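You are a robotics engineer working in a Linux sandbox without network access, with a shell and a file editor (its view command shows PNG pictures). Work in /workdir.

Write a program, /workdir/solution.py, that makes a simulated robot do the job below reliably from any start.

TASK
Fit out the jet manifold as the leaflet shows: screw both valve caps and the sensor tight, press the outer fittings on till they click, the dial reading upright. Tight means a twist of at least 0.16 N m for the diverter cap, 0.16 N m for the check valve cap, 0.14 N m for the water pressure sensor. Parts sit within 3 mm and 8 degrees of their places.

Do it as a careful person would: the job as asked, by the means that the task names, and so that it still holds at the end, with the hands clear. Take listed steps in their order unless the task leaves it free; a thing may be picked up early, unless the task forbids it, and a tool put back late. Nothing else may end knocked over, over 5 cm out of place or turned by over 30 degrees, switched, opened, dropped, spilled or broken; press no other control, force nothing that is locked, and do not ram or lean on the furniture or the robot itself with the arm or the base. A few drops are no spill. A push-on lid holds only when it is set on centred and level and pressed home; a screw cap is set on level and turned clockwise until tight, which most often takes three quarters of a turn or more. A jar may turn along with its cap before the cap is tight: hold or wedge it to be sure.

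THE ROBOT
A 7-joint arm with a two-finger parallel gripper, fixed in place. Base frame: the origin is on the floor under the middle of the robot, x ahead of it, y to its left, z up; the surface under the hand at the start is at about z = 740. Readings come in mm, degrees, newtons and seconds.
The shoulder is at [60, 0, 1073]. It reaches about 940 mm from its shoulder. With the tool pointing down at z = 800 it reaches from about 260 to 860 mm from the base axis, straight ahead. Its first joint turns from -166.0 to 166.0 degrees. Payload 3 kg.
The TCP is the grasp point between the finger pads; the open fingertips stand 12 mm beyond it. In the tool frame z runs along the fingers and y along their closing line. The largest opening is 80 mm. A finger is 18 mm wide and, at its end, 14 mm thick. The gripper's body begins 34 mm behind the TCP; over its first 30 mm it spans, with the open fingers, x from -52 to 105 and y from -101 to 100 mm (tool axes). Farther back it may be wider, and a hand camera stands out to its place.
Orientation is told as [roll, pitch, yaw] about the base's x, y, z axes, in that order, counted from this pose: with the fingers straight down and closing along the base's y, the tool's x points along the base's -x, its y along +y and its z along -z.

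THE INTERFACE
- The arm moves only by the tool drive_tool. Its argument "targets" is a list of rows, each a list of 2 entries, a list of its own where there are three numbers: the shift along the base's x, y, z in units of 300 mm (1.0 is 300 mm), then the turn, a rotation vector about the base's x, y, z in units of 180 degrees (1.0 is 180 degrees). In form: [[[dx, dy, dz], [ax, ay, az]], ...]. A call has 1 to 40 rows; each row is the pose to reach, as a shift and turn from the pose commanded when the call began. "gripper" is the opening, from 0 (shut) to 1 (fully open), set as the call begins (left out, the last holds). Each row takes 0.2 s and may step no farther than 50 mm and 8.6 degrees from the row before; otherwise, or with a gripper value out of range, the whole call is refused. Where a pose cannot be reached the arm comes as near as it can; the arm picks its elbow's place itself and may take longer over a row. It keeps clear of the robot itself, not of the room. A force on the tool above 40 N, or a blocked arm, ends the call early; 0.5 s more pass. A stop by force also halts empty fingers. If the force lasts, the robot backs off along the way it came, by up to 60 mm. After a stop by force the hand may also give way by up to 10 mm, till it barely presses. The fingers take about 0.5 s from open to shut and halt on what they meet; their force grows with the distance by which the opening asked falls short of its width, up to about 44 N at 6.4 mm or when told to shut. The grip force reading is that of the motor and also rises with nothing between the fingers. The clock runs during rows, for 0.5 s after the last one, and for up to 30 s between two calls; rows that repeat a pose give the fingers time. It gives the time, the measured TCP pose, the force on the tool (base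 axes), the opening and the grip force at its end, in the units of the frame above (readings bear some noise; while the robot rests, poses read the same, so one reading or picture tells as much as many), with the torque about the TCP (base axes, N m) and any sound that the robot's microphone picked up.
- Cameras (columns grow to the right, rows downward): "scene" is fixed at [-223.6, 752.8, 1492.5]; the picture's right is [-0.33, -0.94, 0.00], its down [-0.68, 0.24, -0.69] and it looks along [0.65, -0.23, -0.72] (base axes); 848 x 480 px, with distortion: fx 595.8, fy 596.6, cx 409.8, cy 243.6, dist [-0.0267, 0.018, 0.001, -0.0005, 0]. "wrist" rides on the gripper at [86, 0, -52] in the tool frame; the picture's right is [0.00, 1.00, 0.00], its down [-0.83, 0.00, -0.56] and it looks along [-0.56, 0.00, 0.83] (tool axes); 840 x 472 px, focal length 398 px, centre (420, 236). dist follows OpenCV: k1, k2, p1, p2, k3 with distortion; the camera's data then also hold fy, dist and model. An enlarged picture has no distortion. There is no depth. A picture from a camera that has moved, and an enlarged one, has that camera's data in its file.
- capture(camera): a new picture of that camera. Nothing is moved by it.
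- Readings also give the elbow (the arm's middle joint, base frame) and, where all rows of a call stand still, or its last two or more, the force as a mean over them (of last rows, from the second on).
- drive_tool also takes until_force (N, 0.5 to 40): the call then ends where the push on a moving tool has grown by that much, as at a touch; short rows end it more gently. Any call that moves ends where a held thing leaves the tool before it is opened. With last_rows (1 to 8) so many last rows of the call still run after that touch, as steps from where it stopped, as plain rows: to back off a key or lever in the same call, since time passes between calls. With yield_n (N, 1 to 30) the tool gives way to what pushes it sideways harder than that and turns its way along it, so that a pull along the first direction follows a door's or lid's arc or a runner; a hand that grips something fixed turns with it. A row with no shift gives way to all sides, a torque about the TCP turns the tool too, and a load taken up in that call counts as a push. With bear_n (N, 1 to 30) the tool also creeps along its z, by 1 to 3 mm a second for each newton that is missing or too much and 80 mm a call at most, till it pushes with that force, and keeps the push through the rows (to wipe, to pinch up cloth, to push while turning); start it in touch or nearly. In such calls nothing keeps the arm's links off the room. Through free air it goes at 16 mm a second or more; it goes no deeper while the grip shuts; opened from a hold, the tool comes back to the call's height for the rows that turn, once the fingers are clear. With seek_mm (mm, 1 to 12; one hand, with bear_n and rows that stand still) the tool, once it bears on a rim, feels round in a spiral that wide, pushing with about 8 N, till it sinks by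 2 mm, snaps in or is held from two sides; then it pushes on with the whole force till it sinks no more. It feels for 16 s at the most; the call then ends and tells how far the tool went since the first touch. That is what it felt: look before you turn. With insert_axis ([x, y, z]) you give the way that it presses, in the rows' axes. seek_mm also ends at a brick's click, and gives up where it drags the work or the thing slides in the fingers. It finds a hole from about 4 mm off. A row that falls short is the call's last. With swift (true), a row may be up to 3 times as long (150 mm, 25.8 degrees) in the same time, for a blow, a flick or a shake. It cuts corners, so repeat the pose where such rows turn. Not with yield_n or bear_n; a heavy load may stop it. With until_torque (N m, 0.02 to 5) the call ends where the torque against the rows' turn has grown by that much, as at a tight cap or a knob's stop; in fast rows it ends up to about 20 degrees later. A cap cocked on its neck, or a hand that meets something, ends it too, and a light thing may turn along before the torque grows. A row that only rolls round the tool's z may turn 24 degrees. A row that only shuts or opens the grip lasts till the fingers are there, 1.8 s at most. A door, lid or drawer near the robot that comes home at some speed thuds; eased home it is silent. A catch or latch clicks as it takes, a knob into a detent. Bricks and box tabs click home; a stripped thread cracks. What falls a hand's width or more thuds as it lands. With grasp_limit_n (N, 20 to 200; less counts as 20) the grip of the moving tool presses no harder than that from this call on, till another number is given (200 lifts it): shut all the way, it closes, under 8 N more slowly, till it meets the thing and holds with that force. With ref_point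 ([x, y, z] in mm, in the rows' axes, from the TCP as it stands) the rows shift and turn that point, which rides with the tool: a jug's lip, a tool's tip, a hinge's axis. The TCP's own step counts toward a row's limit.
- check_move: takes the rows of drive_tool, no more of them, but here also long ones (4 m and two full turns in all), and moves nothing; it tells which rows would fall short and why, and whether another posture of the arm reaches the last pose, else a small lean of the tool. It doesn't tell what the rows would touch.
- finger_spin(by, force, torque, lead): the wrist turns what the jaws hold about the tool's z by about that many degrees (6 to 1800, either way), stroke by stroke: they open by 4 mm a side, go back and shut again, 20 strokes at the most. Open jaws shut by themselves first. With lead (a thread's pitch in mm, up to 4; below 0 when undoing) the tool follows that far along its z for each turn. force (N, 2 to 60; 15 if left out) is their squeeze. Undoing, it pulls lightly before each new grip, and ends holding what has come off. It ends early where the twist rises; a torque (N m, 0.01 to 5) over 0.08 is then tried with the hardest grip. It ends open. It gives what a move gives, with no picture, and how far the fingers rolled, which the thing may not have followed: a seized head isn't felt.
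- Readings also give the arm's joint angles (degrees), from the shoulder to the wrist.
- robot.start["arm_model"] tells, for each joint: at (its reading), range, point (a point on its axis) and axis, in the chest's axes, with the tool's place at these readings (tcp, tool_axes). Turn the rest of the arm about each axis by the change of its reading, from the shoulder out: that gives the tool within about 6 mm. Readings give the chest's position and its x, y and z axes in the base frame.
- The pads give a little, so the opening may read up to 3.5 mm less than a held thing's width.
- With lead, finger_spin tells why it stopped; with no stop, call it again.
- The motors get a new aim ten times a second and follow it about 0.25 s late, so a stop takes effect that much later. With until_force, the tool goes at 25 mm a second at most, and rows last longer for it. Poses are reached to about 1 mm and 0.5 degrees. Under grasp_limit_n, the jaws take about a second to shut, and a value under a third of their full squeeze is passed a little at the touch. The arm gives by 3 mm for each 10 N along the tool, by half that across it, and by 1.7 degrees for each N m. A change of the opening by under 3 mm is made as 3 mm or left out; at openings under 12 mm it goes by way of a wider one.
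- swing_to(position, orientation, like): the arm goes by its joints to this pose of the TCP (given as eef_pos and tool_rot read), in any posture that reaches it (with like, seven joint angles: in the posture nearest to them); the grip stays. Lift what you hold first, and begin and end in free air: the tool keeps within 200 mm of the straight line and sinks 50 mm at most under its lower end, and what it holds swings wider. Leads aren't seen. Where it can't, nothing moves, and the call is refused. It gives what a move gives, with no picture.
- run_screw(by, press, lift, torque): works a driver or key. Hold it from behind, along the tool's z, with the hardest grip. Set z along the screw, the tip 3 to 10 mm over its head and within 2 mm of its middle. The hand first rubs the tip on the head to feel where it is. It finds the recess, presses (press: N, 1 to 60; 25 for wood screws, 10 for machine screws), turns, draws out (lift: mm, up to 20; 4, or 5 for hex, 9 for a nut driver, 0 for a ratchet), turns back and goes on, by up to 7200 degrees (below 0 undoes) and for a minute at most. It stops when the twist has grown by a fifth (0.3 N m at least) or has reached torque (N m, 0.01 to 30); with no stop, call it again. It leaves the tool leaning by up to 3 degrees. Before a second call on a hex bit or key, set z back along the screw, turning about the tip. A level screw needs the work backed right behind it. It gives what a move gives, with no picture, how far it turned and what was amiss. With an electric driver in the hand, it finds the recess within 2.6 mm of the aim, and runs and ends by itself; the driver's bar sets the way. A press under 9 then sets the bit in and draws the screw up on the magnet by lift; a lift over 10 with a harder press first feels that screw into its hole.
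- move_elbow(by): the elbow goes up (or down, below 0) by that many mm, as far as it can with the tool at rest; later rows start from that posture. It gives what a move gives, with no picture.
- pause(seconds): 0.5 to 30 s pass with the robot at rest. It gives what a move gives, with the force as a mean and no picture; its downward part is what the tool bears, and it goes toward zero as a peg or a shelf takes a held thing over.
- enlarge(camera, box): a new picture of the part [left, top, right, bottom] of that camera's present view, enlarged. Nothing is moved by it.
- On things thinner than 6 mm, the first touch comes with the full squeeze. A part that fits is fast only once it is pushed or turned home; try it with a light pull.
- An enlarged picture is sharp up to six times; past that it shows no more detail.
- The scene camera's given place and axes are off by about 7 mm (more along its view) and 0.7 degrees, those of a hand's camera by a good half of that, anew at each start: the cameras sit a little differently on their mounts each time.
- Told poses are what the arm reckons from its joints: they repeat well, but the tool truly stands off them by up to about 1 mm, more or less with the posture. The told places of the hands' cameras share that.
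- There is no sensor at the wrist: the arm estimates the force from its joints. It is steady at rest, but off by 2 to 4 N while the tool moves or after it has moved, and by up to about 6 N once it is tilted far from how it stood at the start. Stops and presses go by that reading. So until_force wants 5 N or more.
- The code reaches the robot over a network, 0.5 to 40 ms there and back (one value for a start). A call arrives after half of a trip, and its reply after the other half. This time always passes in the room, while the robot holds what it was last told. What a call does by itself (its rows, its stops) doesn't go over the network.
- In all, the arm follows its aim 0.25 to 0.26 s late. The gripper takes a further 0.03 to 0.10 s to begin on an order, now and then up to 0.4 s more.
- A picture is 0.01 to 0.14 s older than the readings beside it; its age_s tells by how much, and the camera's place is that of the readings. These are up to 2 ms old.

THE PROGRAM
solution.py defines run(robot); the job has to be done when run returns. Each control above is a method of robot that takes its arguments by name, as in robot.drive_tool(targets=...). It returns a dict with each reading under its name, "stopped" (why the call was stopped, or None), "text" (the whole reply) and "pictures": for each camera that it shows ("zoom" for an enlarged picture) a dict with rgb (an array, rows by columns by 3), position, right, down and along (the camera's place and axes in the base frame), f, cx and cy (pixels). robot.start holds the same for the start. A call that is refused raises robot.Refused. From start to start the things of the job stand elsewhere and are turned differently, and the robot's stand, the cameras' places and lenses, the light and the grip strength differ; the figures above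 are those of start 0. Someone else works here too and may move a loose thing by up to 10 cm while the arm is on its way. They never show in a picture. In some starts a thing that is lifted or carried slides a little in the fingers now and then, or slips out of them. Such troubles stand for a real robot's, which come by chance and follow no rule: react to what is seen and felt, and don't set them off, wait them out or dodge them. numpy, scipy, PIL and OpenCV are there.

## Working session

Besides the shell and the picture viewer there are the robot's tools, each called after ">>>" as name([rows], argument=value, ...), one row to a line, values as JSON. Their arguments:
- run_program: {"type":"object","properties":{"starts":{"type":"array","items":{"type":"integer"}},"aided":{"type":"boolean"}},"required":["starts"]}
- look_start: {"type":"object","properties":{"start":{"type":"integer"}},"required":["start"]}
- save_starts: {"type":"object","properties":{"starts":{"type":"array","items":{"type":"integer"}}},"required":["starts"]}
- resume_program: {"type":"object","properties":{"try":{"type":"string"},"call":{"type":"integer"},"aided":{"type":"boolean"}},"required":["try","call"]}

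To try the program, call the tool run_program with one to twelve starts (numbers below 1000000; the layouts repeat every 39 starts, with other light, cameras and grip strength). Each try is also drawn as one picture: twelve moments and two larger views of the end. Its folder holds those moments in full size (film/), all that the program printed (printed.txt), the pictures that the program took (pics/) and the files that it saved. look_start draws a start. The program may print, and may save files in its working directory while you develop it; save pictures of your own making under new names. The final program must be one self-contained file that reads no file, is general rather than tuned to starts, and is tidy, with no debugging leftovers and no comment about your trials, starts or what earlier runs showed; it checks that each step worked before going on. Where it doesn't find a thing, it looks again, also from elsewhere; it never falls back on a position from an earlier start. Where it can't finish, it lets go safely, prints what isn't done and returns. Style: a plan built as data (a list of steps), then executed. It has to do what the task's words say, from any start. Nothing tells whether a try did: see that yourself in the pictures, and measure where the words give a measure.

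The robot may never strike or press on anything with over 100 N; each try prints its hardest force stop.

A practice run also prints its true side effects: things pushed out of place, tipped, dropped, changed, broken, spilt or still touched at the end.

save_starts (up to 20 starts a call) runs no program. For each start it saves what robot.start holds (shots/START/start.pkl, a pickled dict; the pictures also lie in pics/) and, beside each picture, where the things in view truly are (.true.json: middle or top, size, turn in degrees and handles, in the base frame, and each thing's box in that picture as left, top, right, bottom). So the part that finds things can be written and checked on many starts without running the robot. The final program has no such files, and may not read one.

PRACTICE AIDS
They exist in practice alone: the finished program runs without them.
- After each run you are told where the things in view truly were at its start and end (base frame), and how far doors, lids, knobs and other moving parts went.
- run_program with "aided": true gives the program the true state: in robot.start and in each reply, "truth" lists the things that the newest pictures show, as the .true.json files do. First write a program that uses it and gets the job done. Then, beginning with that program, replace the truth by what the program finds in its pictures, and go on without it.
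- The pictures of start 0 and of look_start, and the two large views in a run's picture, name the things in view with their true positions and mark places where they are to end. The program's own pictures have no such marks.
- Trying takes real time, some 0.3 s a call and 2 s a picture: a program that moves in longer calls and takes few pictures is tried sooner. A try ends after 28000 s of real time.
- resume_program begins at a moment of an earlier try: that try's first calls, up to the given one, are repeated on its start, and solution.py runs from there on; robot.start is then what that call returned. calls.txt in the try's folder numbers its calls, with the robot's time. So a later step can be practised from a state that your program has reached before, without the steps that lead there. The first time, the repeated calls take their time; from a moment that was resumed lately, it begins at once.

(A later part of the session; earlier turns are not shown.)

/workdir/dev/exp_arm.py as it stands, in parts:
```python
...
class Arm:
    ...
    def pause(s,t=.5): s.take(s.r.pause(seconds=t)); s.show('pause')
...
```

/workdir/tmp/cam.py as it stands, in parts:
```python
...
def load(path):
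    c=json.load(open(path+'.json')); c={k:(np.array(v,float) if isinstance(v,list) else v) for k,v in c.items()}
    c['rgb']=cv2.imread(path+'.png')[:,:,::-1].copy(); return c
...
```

>>> resume_program(try="010_start14", call=47, aided=true)

```text
start 14: the program ran to its end; ended at 229 s after 64 calls; force stops 2, the hardest at 40 N; side effects: none; picture: runs/011_start14/film.png
truly, at the start (base frame, mm): diverter gate middle [471.0, 168.0, 778.0], turned -117.0 degrees; stem gland middle [783.0, 220.0, 751.0], turned 114.0 degrees; check valve poppet middle [596.0, 163.0, 763.0], turned -31.0 degrees; coil spring middle [856.0, 240.0, 759.0], turned 119.0 degrees; diverter cap middle [644.0, -164.0, 748.0], turned -54.0 degrees; valve handwheel middle [618.0, 76.0, 752.0], turned -70.0 degrees; check valve cap middle [842.0, 84.0, 755.0], turned 14.0 degrees; hose barb middle [559.0, -124.0, 751.0], turned 12.0 degrees; hose barb middle [551.0, 275.0, 751.0], turned 166.0 degrees; hose barb middle [829.0, -139.0, 751.0], turned 157.0 degrees; blanking stopper middle [451.0, -86.0, 752.0], turned 171.0 degrees; pressure gauge middle [543.0, -39.0, 760.0], turned 136.0 degrees; water pressure sensor middle [748.0, -174.0, 755.0], turned 141.0 degrees; drain cap middle [462.0, -146.0, 750.0], turned 56.0 degrees
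truly, at the end (base frame, mm): stem gland middle [715.0, 136.0, 811.0], turned 114.0 degrees; check valve poppet middle [715.0, 72.0, 801.0], turned -91.0 degrees; coil spring middle [856.0, 240.0, 759.0], turned 119.0 degrees; diverter cap middle [715.0, 136.0, 808.0], turned -48.0 degrees; valve handwheel middle [715.0, 136.0, 836.0], turned -70.0 degrees; check valve cap middle [842.0, 84.0, 755.0], turned 14.0 degrees; hose barb middle [629.0, 67.0, 751.0], turned 165.0 degrees; hose barb middle [551.0, 275.0, 751.0], turned 166.0 degrees; hose barb middle [829.0, -139.0, 751.0], turned 157.0 degrees; blanking stopper middle [715.0, -40.0, 817.0], turned 123.0 degrees; pressure gauge middle [767.0, 11.0, 806.0], turned -90.0 degrees; water pressure sensor middle [748.0, -174.0, 755.0], turned 141.0 degrees; drain cap middle [665.0, -74.0, 796.0], turned 57.0 degrees; gauge stand middle [837.0, -22.0, 748.0], turned -90.0 degrees; manifold leaflet middle [984.0, 0.0, 873.0], turned -90.0 degrees; small capacitor middle [595.0, -297.0, 772.0], turned -90.0 degrees
0.  -4.   0. 151.  -0.  33. -20.] [-19.  -4.  -1. 151.  -0.  33. -20.]
go t 211.7 M [ 282.9 -252.3   41.2] err [0.1 0.4 0.2] [ 0.1 -0.1  0. ] F [ 0.7 -0.7  0.6] T [0.05 0.06 0.07] w 44.8 0.1  
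go t 213.0 M [ 282.8 -252.5   15.6] err [-0.   0.2 -0.4] [0.1 0.  0. ] F [ 2.  -0.3 -0.5] T [-0.01 -0.09 -0.05] w 44.8 0.1  
go t 214.0 M [ 282.8 -252.5   15.6] err [-0.   0.2 -0.4] [0.1 0.  0. ] F [ 2.  -0.2 -0.6] T [-0.03 -0.09 -0.06] w 18.1 31.2  
     TRUE drain cap [ 282.8 -252.7   10. ] yaw 56.0 tilt 0 [740.0, 760.0] in hand [0.2 0.  5.6]
go t 215.7 M [ 282.1 -253.6  170.2] err [-0.7 -0.9  0.2] [0. 0. 0.] F [ 1.  -1.7  0.1] T [0.09 0.06 0.06] w 18.1 31.9  
     TRUE drain cap [ 281.8 -252.7  164. ] yaw 56.0 tilt 0 [895.0, 914.0] in hand [-0.9  0.3  6.2]
swing t 217.6 M [209.2 -50.  170. ] err [-0.8 -0.   0. ] [ 0.1 -0.1  0. ] F [ 1.4 -0.9 -0.2] T [-0.05 -0.06  0.01] w 18.1 32.4  
   ik [ True] [ -7.  22.  -0. 114.  -0.  44.  -7.] [ -7.  22.   0. 114.  -0.  44.  -7.]
     TRUE drain cap [208.7 -49.7 164. ] yaw 57.0 tilt 0 [895.0, 914.0] in hand [-0.3  0.5  6. ]
go t 219.1 M [209.8 -50.   85.5] err [-0.2 -0.   0.5] [ 0.1 -0.1 -0.1] F [-0.1 -1.4 -0.3] T [0.02 0.05 0.  ] w 18.1 31.8  
     TRUE drain cap [209.7 -49.7  79. ] yaw 56.0 tilt 0 [810.0, 829.0] in hand [-0.3  0.1  6.5]
go t 220.8 M [210.1 -49.3  73.3] err [ 0.1  0.7 18.3] [ 0.1 -0.1 -0.1] F [ 0.9 -1.   0.1] T [ 0.27 -0.17 -0.04] w 18.1 32.0 stopped in row 6: the force on the tool changed by as much as was aske 
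     TRUE drain cap [209.7 -48.7  67. ] yaw 56.0 tilt 0 [798.0, 817.0] in hand [-0.6  0.4  6.3]
go t 223.1 M [211.  -49.6  60.9] err [  0.9  -0.3 -12.4] [ 0.4 -0.  -0. ] F [  2.7 -10.6  24.1] T [-0.07  0.12 -0.01] w 18.1 31.7  {'heard': 'snap'}
     TRUE drain cap [210.7 -49.7  56. ] yaw 56.0 tilt 0 [786.0, 805.0] in hand [0.1 0.3 4.9]
go t 224.9 M [211.  -49.7  60.7] err [  0.9  -0.4 -12.6] [ 0.5 -0.  -0. ] F [ 0.5  0.6 -0.3] T [-0.02 -0.05  0.04] w 35.1 0.0  
     TRUE drain cap [210.7 -49.7  56. ] yaw 57.0 tilt 0 [786.0, 805.0] in hand [0.  0.3 4.7]
go t 226.2 M [209.5 -51.3 165.5] err [ -0.5  -1.3 -24.5] [0.1 0.3 0. ] F [ 0.4 -1.7 -0.4] T [ 0.16 -0.09 -0.17] w 35.1 0.1  
     TRUE drain cap [210.7 -49.7  56. ] yaw 57.0 tilt 0 [786.0, 805.0] in hand [ -1.2  -1.6 109.5]
swing t 229.1 M [197.9   0.2 180.2] err [-0.2  0.1  0.2] [-0.1  0.1  0. ] F [ 0.8 -0.9 -1.1] T [ 0.21 -0.05 -0.01] w 35.1 0.0  
   ik [ True] [  -8.   29.    2.  101.    6.   51. -101.] [ -10.   29.    4.  101.    6.   51. -100.]
```

```bash
cd /workdir; d=$(ls -d runs/* | tail -1); echo $d; grep -v "^   ik" $d/printed.txt | cut -c1-220
```

```text
runs/011_start14
== pick check valve poppet [ -26.29776667 -118.86378577   23.        ]
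swing t 131.3 M [ -26.5 -119.   170.5] err [-0.2 -0.1  0.5] [0.1 0.2 0. ] F [ 0.4  0.3 -1.7] T [-0.12 -0.03 -0.01] w 59.6 0.1  
go t 132.6 M [ -26.7 -118.9   69.2] err [-0.4 -0.   0.2] [-0.   0.2  0. ] F [ 1.1 -0.8 -0.3] T [ 0.11  0.15 -0.14] w 39.6 0.0  
go t 133.9 M [ -26.5 -118.7   44.2] err [-0.2  0.2  0.2] [0.1 0.2 0. ] F [ 0.9 -0.5 -1. ] T [-0.16  0.21  0.14] w 39.6 0.1  
go t 135.0 M [ -26.5 -118.7   44.2] err [-0.2  0.2  0.2] [0.1 0.2 0. ] F [ 0.9 -0.5 -1. ] T [-0.15  0.2   0.14] w 11.1 32.2  
     TRUE check valve poppet [ -26.3 -118.9   23. ] yaw -31.0 tilt 1 [740.0, 787.0] in hand [ 0.2 -0.3 21.2]
go t 136.5 M [ -26.3 -119.4  170.2] err [ 0.  -0.5  0.2] [-0.   0.2  0. ] F [ 1.5 -1.9 -0.7] T [ 0.3   0.13 -0.08] w 11.1 32.2  
     TRUE check valve poppet [ -26.3 -118.9  149. ] yaw -31.0 tilt 1 [866.0, 913.0] in hand [-0.5 -0.1 21.2]
swing t 138.4 M [ 64.2   0.4 169.9] err [ 0.2  0.4 -0.1] [-0.1  0.   0. ] F [ 0.6 -0.4 -1.1] T [ 0.02  0.12 -0.08] w 11.1 31.7  
     TRUE check valve poppet [ 64.6   0.2 149. ] yaw -91.0 tilt 1 [866.0, 913.0] in hand [-0.3 -0.3 20.9]
go t 139.7 M [ 64.   -0.2 124.9] err [ 0.  -0.2 -0.1] [-0.1  0.   0.1] F [ 1.3 -1.6 -0.7] T [ 0.16 -0.01  0.02] w 11.1 32.0  
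     TRUE check valve poppet [ 63.6  -0.8 104. ] yaw -91.0 tilt 1 [821.0, 867.0] in hand [ 0.6 -0.3 20.9]
go t 142.8 M [64.   0.4 84.4] err [ 0.   0.4 14.4] [-0.1  0.   0.1] F [0.7 0.5 1.1] T [-0.04  0.08 -0.04] w 11.1 31.8 stopped in row 13: the force on the tool changed by as much as was ask 
     TRUE check valve poppet [63.6  0.2 63. ] yaw -91.0 tilt 1 [780.0, 827.0] in hand [ 0.4  0.1 21.4]
go t 144.0 M [64.   0.4 84.4] err [0. 0. 0.] [0. 0. 0.] F [1.2 0.4 0.1] T [ 0.02  0.07 -0.04] w 20.0 0.1  
     TRUE check valve poppet [64.6  0.2 61. ] yaw -91.0 tilt 0 [778.0, 824.0] in hand [-0.5 -0.4 23.4]
go t 145.3 M [ 63.9  -0.4 189.5] err [-0.1 -0.4 -0.5] [0. 0. 0.] F [ 1.3 -1.4 -0.8] T [ 0.21  0.14 -0.06] w 20.0 0.1  
     TRUE check valve poppet [64.6  0.2 61. ] yaw -91.0 tilt 0 [778.0, 824.0] in hand [ -1.1   0.4 128.5]
== pick hose barb [ 235.4 -161.1   13.7] -78.0 [-0.15  0.69 -0.71]
swing t 147.1 M [ 272.3 -153.6  146.8] err [-0.1 -0.4  0.3] [ 0.   0.1 -0.1] F [ 1.7 -1.9 -1.9] T [ 0.39  0.28 -0.55] w 20.0 0.1  
go t 148.4 M [ 272.7 -152.9   46.3] err [ 0.3  0.3 -0.2] [0.  0.1 0. ] F [ 1.5 -1.8 -0.4] T [ 0.27  0.09 -0.16] w 45.1 0.0  
go t 149.8 M [ 272.5 -153.4   16.3] err [ 0.1 -0.2 -0.2] [ 0.   0.1 -0.1] F [ 1.6 -1.4 -1.5] T [ 0.19  0.25 -0.24] w 45.1 0.0  
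go t 150.7 M [ 272.5 -153.4   16.3] err [ 0.1 -0.2 -0.2] [ 0.   0.1 -0.1] F [ 1.6 -1.3 -1.5] T [ 0.09  0.24 -0.17] w 15.9 32.0  
     TRUE hose barb [ 260.7 -155.7   11. ] yaw 11.0 tilt 96 [737.0, 766.0] in hand [ 4.7  0.2 12.3]
go t 152.4 M [ 272.6 -153.1  186.2] err [ 0.2  0.1 -0.3] [ 0. -0. -0.] F [ 0.9 -1.7 -1.1] T [ 0.15  0.08 -0.17] w 15.9 31.9  
     TRUE hose barb [ 260.7 -155.7  181. ] yaw 11.0 tilt 96 [907.0, 936.0] in hand [ 4.9 -0.1 12.3]
   axis [0. 0. 1.] -50.90004271116222
swing t 155.8 M [108.9  -6.6 187.4] err [ 0.8 -0.1 -0. ] [-0.3  0.1 -0.1] F [ 0.8 -2.6 -2.3] T [ 0.49  0.31 -0.09] w 15.5 32.0  
     TRUE hose barb [108.6  -0.8 176. ] yaw 91.0 tilt 1 [890.0, 942.0] in hand [ 5.1  0.3 11.7]
go t 156.8 M [107.6  -5.5 153.3] err [-0.5  1.  35.9] [-0.  -0.1 -0. ] F [ 1.1 -2.5 -1.4] T [ 0.46  0.18 -0.04] w 15.5 32.1  {'out of reach, approached as far as the arm can': 'row 2 (row 2: joint 6 at its end (1 is at t
     TRUE hose barb [107.6   1.2 142. ] yaw 91.0 tilt 1 [856.0, 908.0] in hand [ 4.5  0.  12.3]
go t 157.9 M [107.9  -5.2 145.6] err [-0.2  1.3 56.2] [-0.7 -0.1 -0. ] F [ 0.5 -3.2 -0.5] T [ 0.39  0.19 -0.06] w 15.5 31.8  {'out of reach, approached as far as the arm can': 'row 3 (row 3: joint 6 at its end (1 is at t
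     TRUE hose barb [107.6   1.2 134. ] yaw 91.0 tilt 1 [848.0, 900.0] in hand [ 4.8  0.3 12.3]
go t 158.6 M [107.9  -5.5 144.2] err [-0.2  1.  56.8] [-0.7 -0.1 -0. ] F [ 1.  -2.8 -0.5] T [ 0.42  0.44 -0.17] w 15.5 31.9  
     TRUE hose barb [107.6   1.2 132. ] yaw 91.0 tilt 1 [846.0, 898.0] in hand [ 5.1  0.3 13. ]
pause t 159.6 M [107.9  -5.4 144.3] err [-0.2  1.1 56.9] [-0.7 -0.1 -0. ] F [ 0.9 -2.9 -0.4] T [ 0.41  0.44 -0.17] w 15.5 31.5  
go t 160.5 M [107.9  -5.4 144.4] err [-0.2  1.1 57. ] [-0.7 -0.1 -0. ] F [ 0.9 -2.9 -0.3] T [ 0.42  0.44 -0.17] w 21.8 0.1  
     TRUE hose barb [107.7 -60.8  35. ] yaw -22.0 tilt 28 [745.0, 805.0] in hand [119.5   0.5  27.5]
go t 161.4 M [107.8 -23.9 161.5] err [-0.4 21.4 42.6] [-0.7 -0.1 -0. ] F [-0.2 -2.9 -1.1] T [ 0.44  0.12 -0.25] w 21.8 0.0  {'out of reach, approached as far as the arm can': 'row 2 (row 2: joint 6 at its end (1 is at th
go t 162.6 M [108.  -23.8 241.7] err [-0.2 21.5 42.8] [-0.8 -0.2 -0. ] F [ 1.1 -2.6  0.3] T [ 0.32  0.26 -0.08] w 21.8 0.0  
     TRUE hose barb [ 69.7 -85.8  11. ] yaw 165.0 tilt 96 [731.0, 771.0] in hand [216.7  39.  100.3]
== pick blanking stopper [ 240.6 -266.5   12. ] 81.0 [-0.11 -0.7  -0.71]
swing t 165.2 M [ 211.2 -262.3  146.7] err [ 0.3 -0.5  0.2] [-0.1  0.1 -0. ] F [ 0.6 -0.5 -1.4] T [-0.14  0.11  0.11] w 21.8 0.1  
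go t 166.5 M [ 211.2 -261.3   46.6] err [0.3 0.5 0.1] [-0.1  0.  -0.1] F [ 0.4 -0.2 -1.1] T [-0.22  0.12  0.08] w 44.8 0.1  
go t 167.8 M [ 211.7 -262.    21.6] err [ 0.8 -0.2  5.1] [ 2.4  0.8 -0.5] F [ 5.3 -4.8 17.6] T [ 1.25  0.65 -0.08] w 44.8 0.1  
go t 168.7 M [ 210.9 -261.7   21.5] err [-0.   0.1  5. ] [ 2.5  0.8 -0.6] F [ 4.1 -5.8 15.1] T [0.99 0.61 0.13] w 22.9 32.1  
     TRUE blanking stopper [ 225.8 -262.7   13. ] yaw 171.0 tilt 94 [737.0, 769.0] in hand [ 4.8 -1.1 16.5]
go t 170.4 M [ 210.9 -262.4  187.3] err [-0.  -0.6  0.8] [ 0.1  0.2 -0.2] F [ 0.5  0.5 -2. ] T [-0.36  0.07 -0.18] w 22.9 31.8  
     TRUE blanking stopper [ 225.8 -263.7  179. ] yaw 171.0 tilt 95 [902.0, 936.0] in hand [ 4.7 -1.1 16.4]
   axis [-0.    0.01  1.  ] -46.126960694959315
swing t 173.5 M [180.1  -8.7 180.1] err [0.7 0.2 0. ] [-0.  -0.1 -0. ] F [ 0.4 -1.7 -0.8] T [ 0.23  0.12 -0.18] w 22.9 31.6  
     TRUE blanking stopper [177.6  -0.8 165. ] yaw 127.0 tilt 5 [886.0, 924.0] in hand [ 5.1 -0.3 16.4]
go t 175.1 M [179.3  -7.5 109.7] err [-0.1 -0.1 -0.4] [-0.  -0.1  0.1] F [ 0.3 -2.4 -0.7] T [ 0.42  0.12 -0.09] w 22.9 32.2  
     TRUE blanking stopper [177.6   1.2  95. ] yaw 127.0 tilt 5 [816.0, 854.0] in hand [ 4.5 -1.4 16.5]
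go t 176.4 M [178.8  -7.3 101.4] err [-0.6  0.1 19.3] [-0.  -0.1  0.1] F [ 0.4 -1.8 -1. ] T [ 0.12  0.06 -0.24] w 22.6 31.7 stopped in row 4: the force on the tool changed by as much as was aske 
     TRUE blanking stopper [176.6   1.2  87. ] yaw 128.0 tilt 3 [808.0, 845.0] in hand [ 4.3 -0.8 16.3]
go t 179.1 M [179.3  -8.3  90.6] err [-0.1 -0.9 10.5] [ 0.8  0.3 -0. ] F [-1.8 -9.1 21.5] T [ 0.27  0.35 -0.25] w 22.6 32.2  {'heard': 'snap'}
     TRUE blanking stopper [176.6   0.2  76. ] yaw 130.0 tilt 0 [798.0, 834.0] in hand [ 4.6 -0.4 16.5]
pause t 180.1 M [179.3  -8.3  90.6] err [-0.1 -0.9 10.5] [0.7 0.2 0. ] F [-1.6 -9.3 22.2] T [ 0.23  0.34 -0.21] w 22.6 31.4  
go t 181.4 M [179.8  -7.7  90.8] err [ 0.4 -0.3 10.7] [ 0.6  0.3 -0. ] F [ 1.2 -2.5 -0.5] T [ 0.38  0.19 -0.16] w 27.8 0.1  
     TRUE blanking stopper [176.6   0.2  76. ] yaw 130.0 tilt 0 [798.0, 834.0] in hand [ 5.   0.3 16.3]
go t 182.4 M [191.8 -40.7 115.5] err [0.  0.5 0.8] [ 0.   0.2 -0.1] F [ 0.3 -2.6 -0.6] T [ 0.34  0.39 -0.36] w 27.8 0.0  
go t 183.5 M [192.  -41.4 195.1] err [ 0.2 -0.2  0.4] [-0.1  0.1 -0.1] F [ 0.1 -1.9 -0.6] T [ 0.25  0.24 -0.25] w 27.8 0.0  
     TRUE blanking stopper [176.6   0.2  76. ] yaw 130.0 tilt 0 [798.0, 834.0] in hand [ 54.8  -0.  114.7]
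dial-up in M 316.03
== pick pressure gauge [ 175.72995637 -171.75801156   20.        ]
swing t 187.2 M [ 175.6 -172.3  170.5] err [-0.1 -0.5  0.5] [-0.1 -0.1  0. ] F [ 0.6  0.4 -1.8] T [ 0.08  0.03 -0.12] w 27.8 0.1  
go t 188.5 M [ 175.8 -171.5   59.3] err [0.1 0.3 0.3] [-0.1 -0.1  0. ] F [ 0.8 -1.1 -0.3] T [ 0.11 -0.18 -0.07] w 69.6 0.0  
go t 189.8 M [ 175.4 -171.6   34.1] err [-0.3  0.2  0.1] [-0.1 -0.1  0. ] F [ 1.8 -0.3 -1.3] T [-0.02  0.01  0.  ] w 69.6 0.1  
go t 191.3 M [ 175.4 -171.7   34. ] err [-0.3  0.1  0. ] [-0.1 -0.1  0. ] F [ 2.1 -0.4 -1.4] T [-0.01  0.02 -0.02] w 41.1 32.0  
     TRUE pressure gauge [ 175.7 -170.8   20. ] yaw 136.0 tilt 0 [740.0, 780.0] in hand [ 0.9 -0.5 14. ]
go t 192.8 M [ 175.9 -172.1  170. ] err [ 0.2 -0.3  0. ] [-0.1 -0.1  0. ] F [-0.7 -1.1 -2. ] T [ 0.15 -0.13  0.04] w 41.1 31.7  
     TRUE pressure gauge [ 175.7 -171.8  156. ] yaw 136.0 tilt 0 [876.0, 916.0] in hand [ 0.1 -0.4 14. ]
swing t 198.9 M [125.5  52.1 170. ] err [0.5 0.1 0. ] [-0.2 -0.   0.1] F [ 0.4 -1.8 -0.1] T [ 0.25  0.06 -0.05] w 41.1 31.9  
     TRUE pressure gauge [124.6  52.2 156. ] yaw -90.0 tilt 0 [876.0, 916.0] in hand [ 0.9  0.2 14. ]
go t 200.4 M [125.5  51.9 100.2] err [ 0.5 -0.1  0.2] [-0.1 -0.   0.2] F [ 0.6  0.2 -0.3] T [-0.14 -0.01  0.04] w 41.1 32.1  
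     TRUE pressure gauge [123.6  52.2  86. ] yaw -90.0 tilt 0 [806.0, 846.0] in hand [ 1.9  0.3 14.2]
go t 201.8 M [126.   52.2  91.9] err [ 1.   0.2 26.9] [-0.2 -0.1  0.2] F [ 1.6 -0.8 -0.5] T [ 0.13 -0.1   0.07] w 41.1 31.5 stopped in row 4: the force on the tool changed by as much as was aske 
     TRUE pressure gauge [124.6  52.2  78. ] yaw -90.0 tilt 0 [798.0, 838.0] in hand [ 1.4  0.1 13.9]
go t 204.1 M [126.8  52.4  80.1] err [  0.8   0.2 -11.8] [ 0.1  0.1 -0.1] F [  4.3 -11.3  24.8] T [-0.28  0.11 -0.05] w 41.1 32.2  {'heard': 'snap'}
     TRUE pressure gauge [125.6  52.2  66. ] yaw -90.0 tilt 0 [786.0, 826.0] in hand [ 1.2 -0.2 14.1]
go t 205.9 M [126.3  53.5  80.4] err [  0.3   1.3 -11.5] [ 0.3  0.2 -0. ] F [-0.   4.9 -0.8] T [ 0.02 -0.07  0.  ] w 54.8 0.1  
     TRUE pressure gauge [125.6  52.2  66. ] yaw -90.0 tilt 0 [786.0, 826.0] in hand [ 0.7 -1.3 14.4]
go t 206.9 M [125.7  52.1  87.4] err [   0.7    0.1 -102.6] [0.6 0.1 0.1] F [1.2 0.  0.5] T [-0.04  0.17 -0.01] w 55.1 0.0 stopped in row 3: the force on the tool passed its limit at 40 N (the  
     TRUE pressure gauge [125.6  52.2  66. ] yaw -90.0 tilt 0 [786.0, 826.0] in hand [ 0.1 -0.  21.4]
== pick drain cap [ 282.7723532  -252.70197539   10.        ]
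swing t 210.2 M [ 283.2 -252.5  169.6] err [ 0.4  0.2 -0.4] [ 0.1 -0.1  0. ] F [ 0.1  0.  -1. ] T [ 0.01  0.1  -0.19] w 54.0 0.1  {'heard': 'pop'}
go t 211.7 M [ 282.9 -252.3   41.2] err [0.1 0.4 0.2] [ 0.1 -0.1  0. ] F [ 0.7 -0.7  0.6] T [0.05 0.06 0.07] w 44.8 0.1  
go t 213.0 M [ 282.8 -252.5   15.6] err [-0.   0.2 -0.4] [0.1 0.  0. ] F [ 2.  -0.3 -0.5] T [-0.01 -0.09 -0.05] w 44.8 0.1  
go t 214.0 M [ 282.8 -252.5   15.6] err [-0.   0.2 -0.4] [0.1 0.  0. ] F [ 2.  -0.2 -0.6] T [-0.03 -0.09 -0.06] w 18.1 31.2  
     TRUE drain cap [ 282.8 -252.7   10. ] yaw 56.0 tilt 0 [740.0, 760.0] in hand [0.2 0.  5.6]
go t 215.7 M [ 282.1 -253.6  170.2] err [-0.7 -0.9  0.2] [0. 0. 0.] F [ 1.  -1.7  0.1] T [0.09 0.06 0.06] w 18.1 31.9  
     TRUE drain cap [ 281.8 -252.7  164. ] yaw 56.0 tilt 0 [895.0, 914.0] in hand [-0.9  0.3  6.2]
swing t 217.6 M [209.2 -50.  170. ] err [-0.8 -0.   0. ] [ 0.1 -0.1  0. ] F [ 1.4 -0.9 -0.2] T [-0.05 -0.06  0.01] w 18.1 32.4  
     TRUE drain cap [208.7 -49.7 164. ] yaw 57.0 tilt 0 [895.0, 914.0] in hand [-0.3  0.5  6. ]
go t 219.1 M [209.8 -50.   85.5] err [-0.2 -0.   0.5] [ 0.1 -0.1 -0.1] F [-0.1 -1.4 -0.3] T [0.02 0.05 0.  ] w 18.1 31.8  
     TRUE drain cap [209.7 -49.7  79. ] yaw 56.0 tilt 0 [810.0, 829.0] in hand [-0.3  0.1  6.5]
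go t 220.8 M [210.1 -49.3  73.3] err [ 0.1  0.7 18.3] [ 0.1 -0.1 -0.1] F [ 0.9 -1.   0.1] T [ 0.27 -0.17 -0.04] w 18.1 32.0 stopped in row 6: the force on the tool changed by as much as was aske 
     TRUE drain cap [209.7 -48.7  67. ] yaw 56.0 tilt 0 [798.0, 817.0] in hand [-0.6  0.4  6.3]
go t 223.1 M [211.  -49.6  60.9] err [  0.9  -0.3 -12.4] [ 0.4 -0.  -0. ] F [  2.7 -10.6  24.1] T [-0.07  0.12 -0.01] w 18.1 31.7  {'heard': 'snap'}
     TRUE drain cap [210.7 -49.7  56. ] yaw 56.0 tilt 0 [786.0, 805.0] in hand [0.1 0.3 4.9]
go t 224.9 M [211.  -49.7  60.7] err [  0.9  -0.4 -12.6] [ 0.5 -0.  -0. ] F [ 0.5  0.6 -0.3] T [-0.02 -0.05  0.04] w 35.1 0.0  
     TRUE drain cap [210.7 -49.7  56. ] yaw 57.0 tilt 0 [786.0, 805.0] in hand [0.  0.3 4.7]
go t 226.2 M [209.5 -51.3 165.5] err [ -0.5  -1.3 -24.5] [0.1 0.3 0. ] F [ 0.4 -1.7 -0.4] T [ 0.16 -0.09 -0.17] w 35.1 0.1  
     TRUE drain cap [210.7 -49.7  56. ] yaw 57.0 tilt 0 [786.0, 805.0] in hand [ -1.2  -1.6 109.5]
swing t 229.1 M [197.9   0.2 180.2] err [-0.2  0.1  0.2] [-0.1  0.1  0. ] F [ 0.8 -0.9 -1.1] T [ 0.21 -0.05 -0.01] w 35.1 0.0  
```

```bash
cd /workdir; grep -A0 "^   ik" runs/011_start14/printed.txt; grep "out of reach" runs/011_start14/printed.txt | head -2 | cut -c130-600; python3 -c "
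import pickle
s=pickle.load(open('shots/14/start.pkl','rb')); print(s['arm_model'])"; ls runs/011_start14/pics runs/011_start14/film
```

```text
   ik [ True] [ 17.  15.  -0. 125.  -0.  40.  17.] [ 14.  15.   3. 125.  -1.  40.  18.]
--
   ik [ True] [  6.  30.  -0. 102.  -0.  49.  66.] [  6.  30.   0. 101.  -0.  49.  66.]
--
   ik [ True] [-32.  27.   6. 112.  32.  75.  34.] [-32.  26.   6. 112.  33.  75.  34.]
--
   ik [False] [  6.  27.  -3. 132.   5. -27.  -1.] [  7.  27.  -3. 132.   4. -29.   0.]
--
   ik [ True] [  6.   4.  -2. 147. -55.  57. -34.] [  9.   4.  -4. 148. -55.  57. -34.]
--
   ik [ True] [-53.  36.  43. 128. -26. -14. -16.] [-53.  36.  44. 129. -25. -14. -17.]
--
   ik [ True] [  -5.    4.   -0.  140.   -0.   36. -141.] [  -7.    4.    2.  140.   -0.   36. -140.]
--
   ik [ True] [ 1. 38. -0. 88. -0. 55. 91.] [ 3. 38. -2. 88.  2. 55. 90.]
--
   ik [ True] [-20.  -4.   0. 151.  -0.  33. -20.] [-19.  -4.  -1. 151.  -0.  33. -20.]
--
   ik [ True] [ -7.  22.  -0. 114.  -0.  44.  -7.] [ -7.  22.   0. 114.  -0.  44.  -7.]
--
   ik [ True] [  -8.   29.    2.  101.    6.   51. -101.] [ -10.   29.    4.  101.    6.   51. -100.]
t of reach, approached as far as the arm can': 'row 2 (row 2: joint 6 at its end (1 is at the shoulder); short by 12.0 mm and 0.0 degrees)'}
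t of reach, approached as far as the arm can': 'row 3 (row 3: joint 6 at its end (1 is at the shoulder); short by 5.0 mm and 0.0 degrees)'}
{'at': [23.02, -34.34, 1.53, 151.4, 0.93, 62.93, 23.89], 'range': [[-164.0, 164.0], [-99.0, 99.0], [-164.0, 164.0], [6.0, 174.0], [-164.0, 164.0], [-33.0, 179.0], [-209.0, 119.0]], 'point': [[60.0, 0.0, 0.0], [60.0, 0.0, 0.0], [-104.1, -69.7, 260.9], [-42.3, -41.1, 307.4], [304.3, 113.6, 206.2], [304.3, 113.6, 206.2], [384.8, 149.1, 99.2]], 'axis': [[0.0, 0.0, 1.0], [-0.391, 0.9204, 0.0], [-0.5193, -0.2206, 0.8257], [-0.4111, 0.9115, -0.015], [0.8145, 0.3599, -0.455], [-0.4044, 0.9146, -0.0005], [0.0003, -0.0004, -1.0]], 'slides': [False, False, False, False, False, False, False], 'tcp': [384.8, 149.1, -0.8], 'tool_axes': [[-1.0, 0.0006, -0.0003], [0.0006, 1.0, -0.0004], [0.0003, -0.0004, -1.0]]}
runs/011_start14/film:
00_0s.png
01_14s.png
02_25s.png
03_39s.png
04_51s.png
05_116s.png
06_130s.png
07_147s.png
08_165s.png
09_187s.png
10_210s.png
11_229s.png

runs/011_start14/pics:
060_scene.json
060_scene.png
080_wrist.json
080_wrist.png
082_wrist.json
082_wrist.png
096_wrist.json
096_wrist.png
132_wrist.json
132_wrist.png
```

View /workdir/runs/011_start14/film.png

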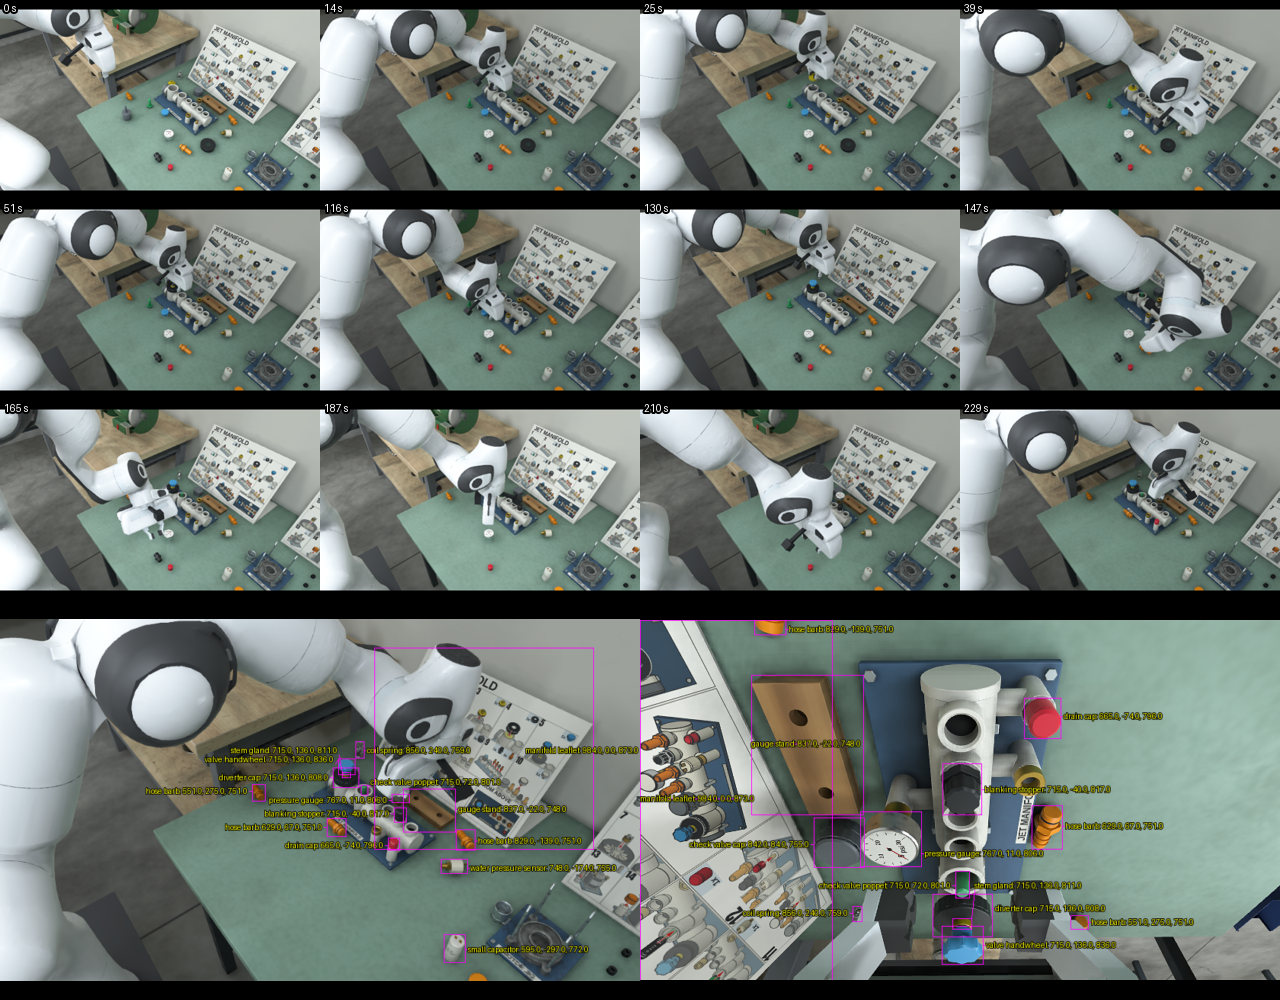

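```bash
cd /workdir
cat > solution.py <<'EOF'
import os, time
def run(robot):
    t=time.time()
    for i in range(3):
        robot.drive_tool(targets=[[[0,0,0.01*(k%2)],[0,0,0]] for k in range(40)]); print('drive',time.time()-t)
    robot.pause(seconds=10); print('pause',time.time()-t)
    robot.capture(camera='wrist'); print('cap',time.time()-t)
    robot.capture(camera='scene'); print('cap',time.time()-t)
    robot.enlarge(camera='wrist',box=[100,100,400,300]); print('enl',time.time()-t)
    o=robot.check_move(targets=[[[0,0,-0.2],[0,0,0]],[[3,0,-0.2],[0,0,0]]]); print('chk',time.time()-t,o)
    print(os.cpu_count(), t, time.time(), time.process_time())
EOF
(for i in $(seq 40); do top -bn1 | head -12 | tail -6 | awk '{print $9,$12}' | tr '\n' ' '; echo; sleep 3; done > tmp/top.txt &)
```

```text
(no output)
```

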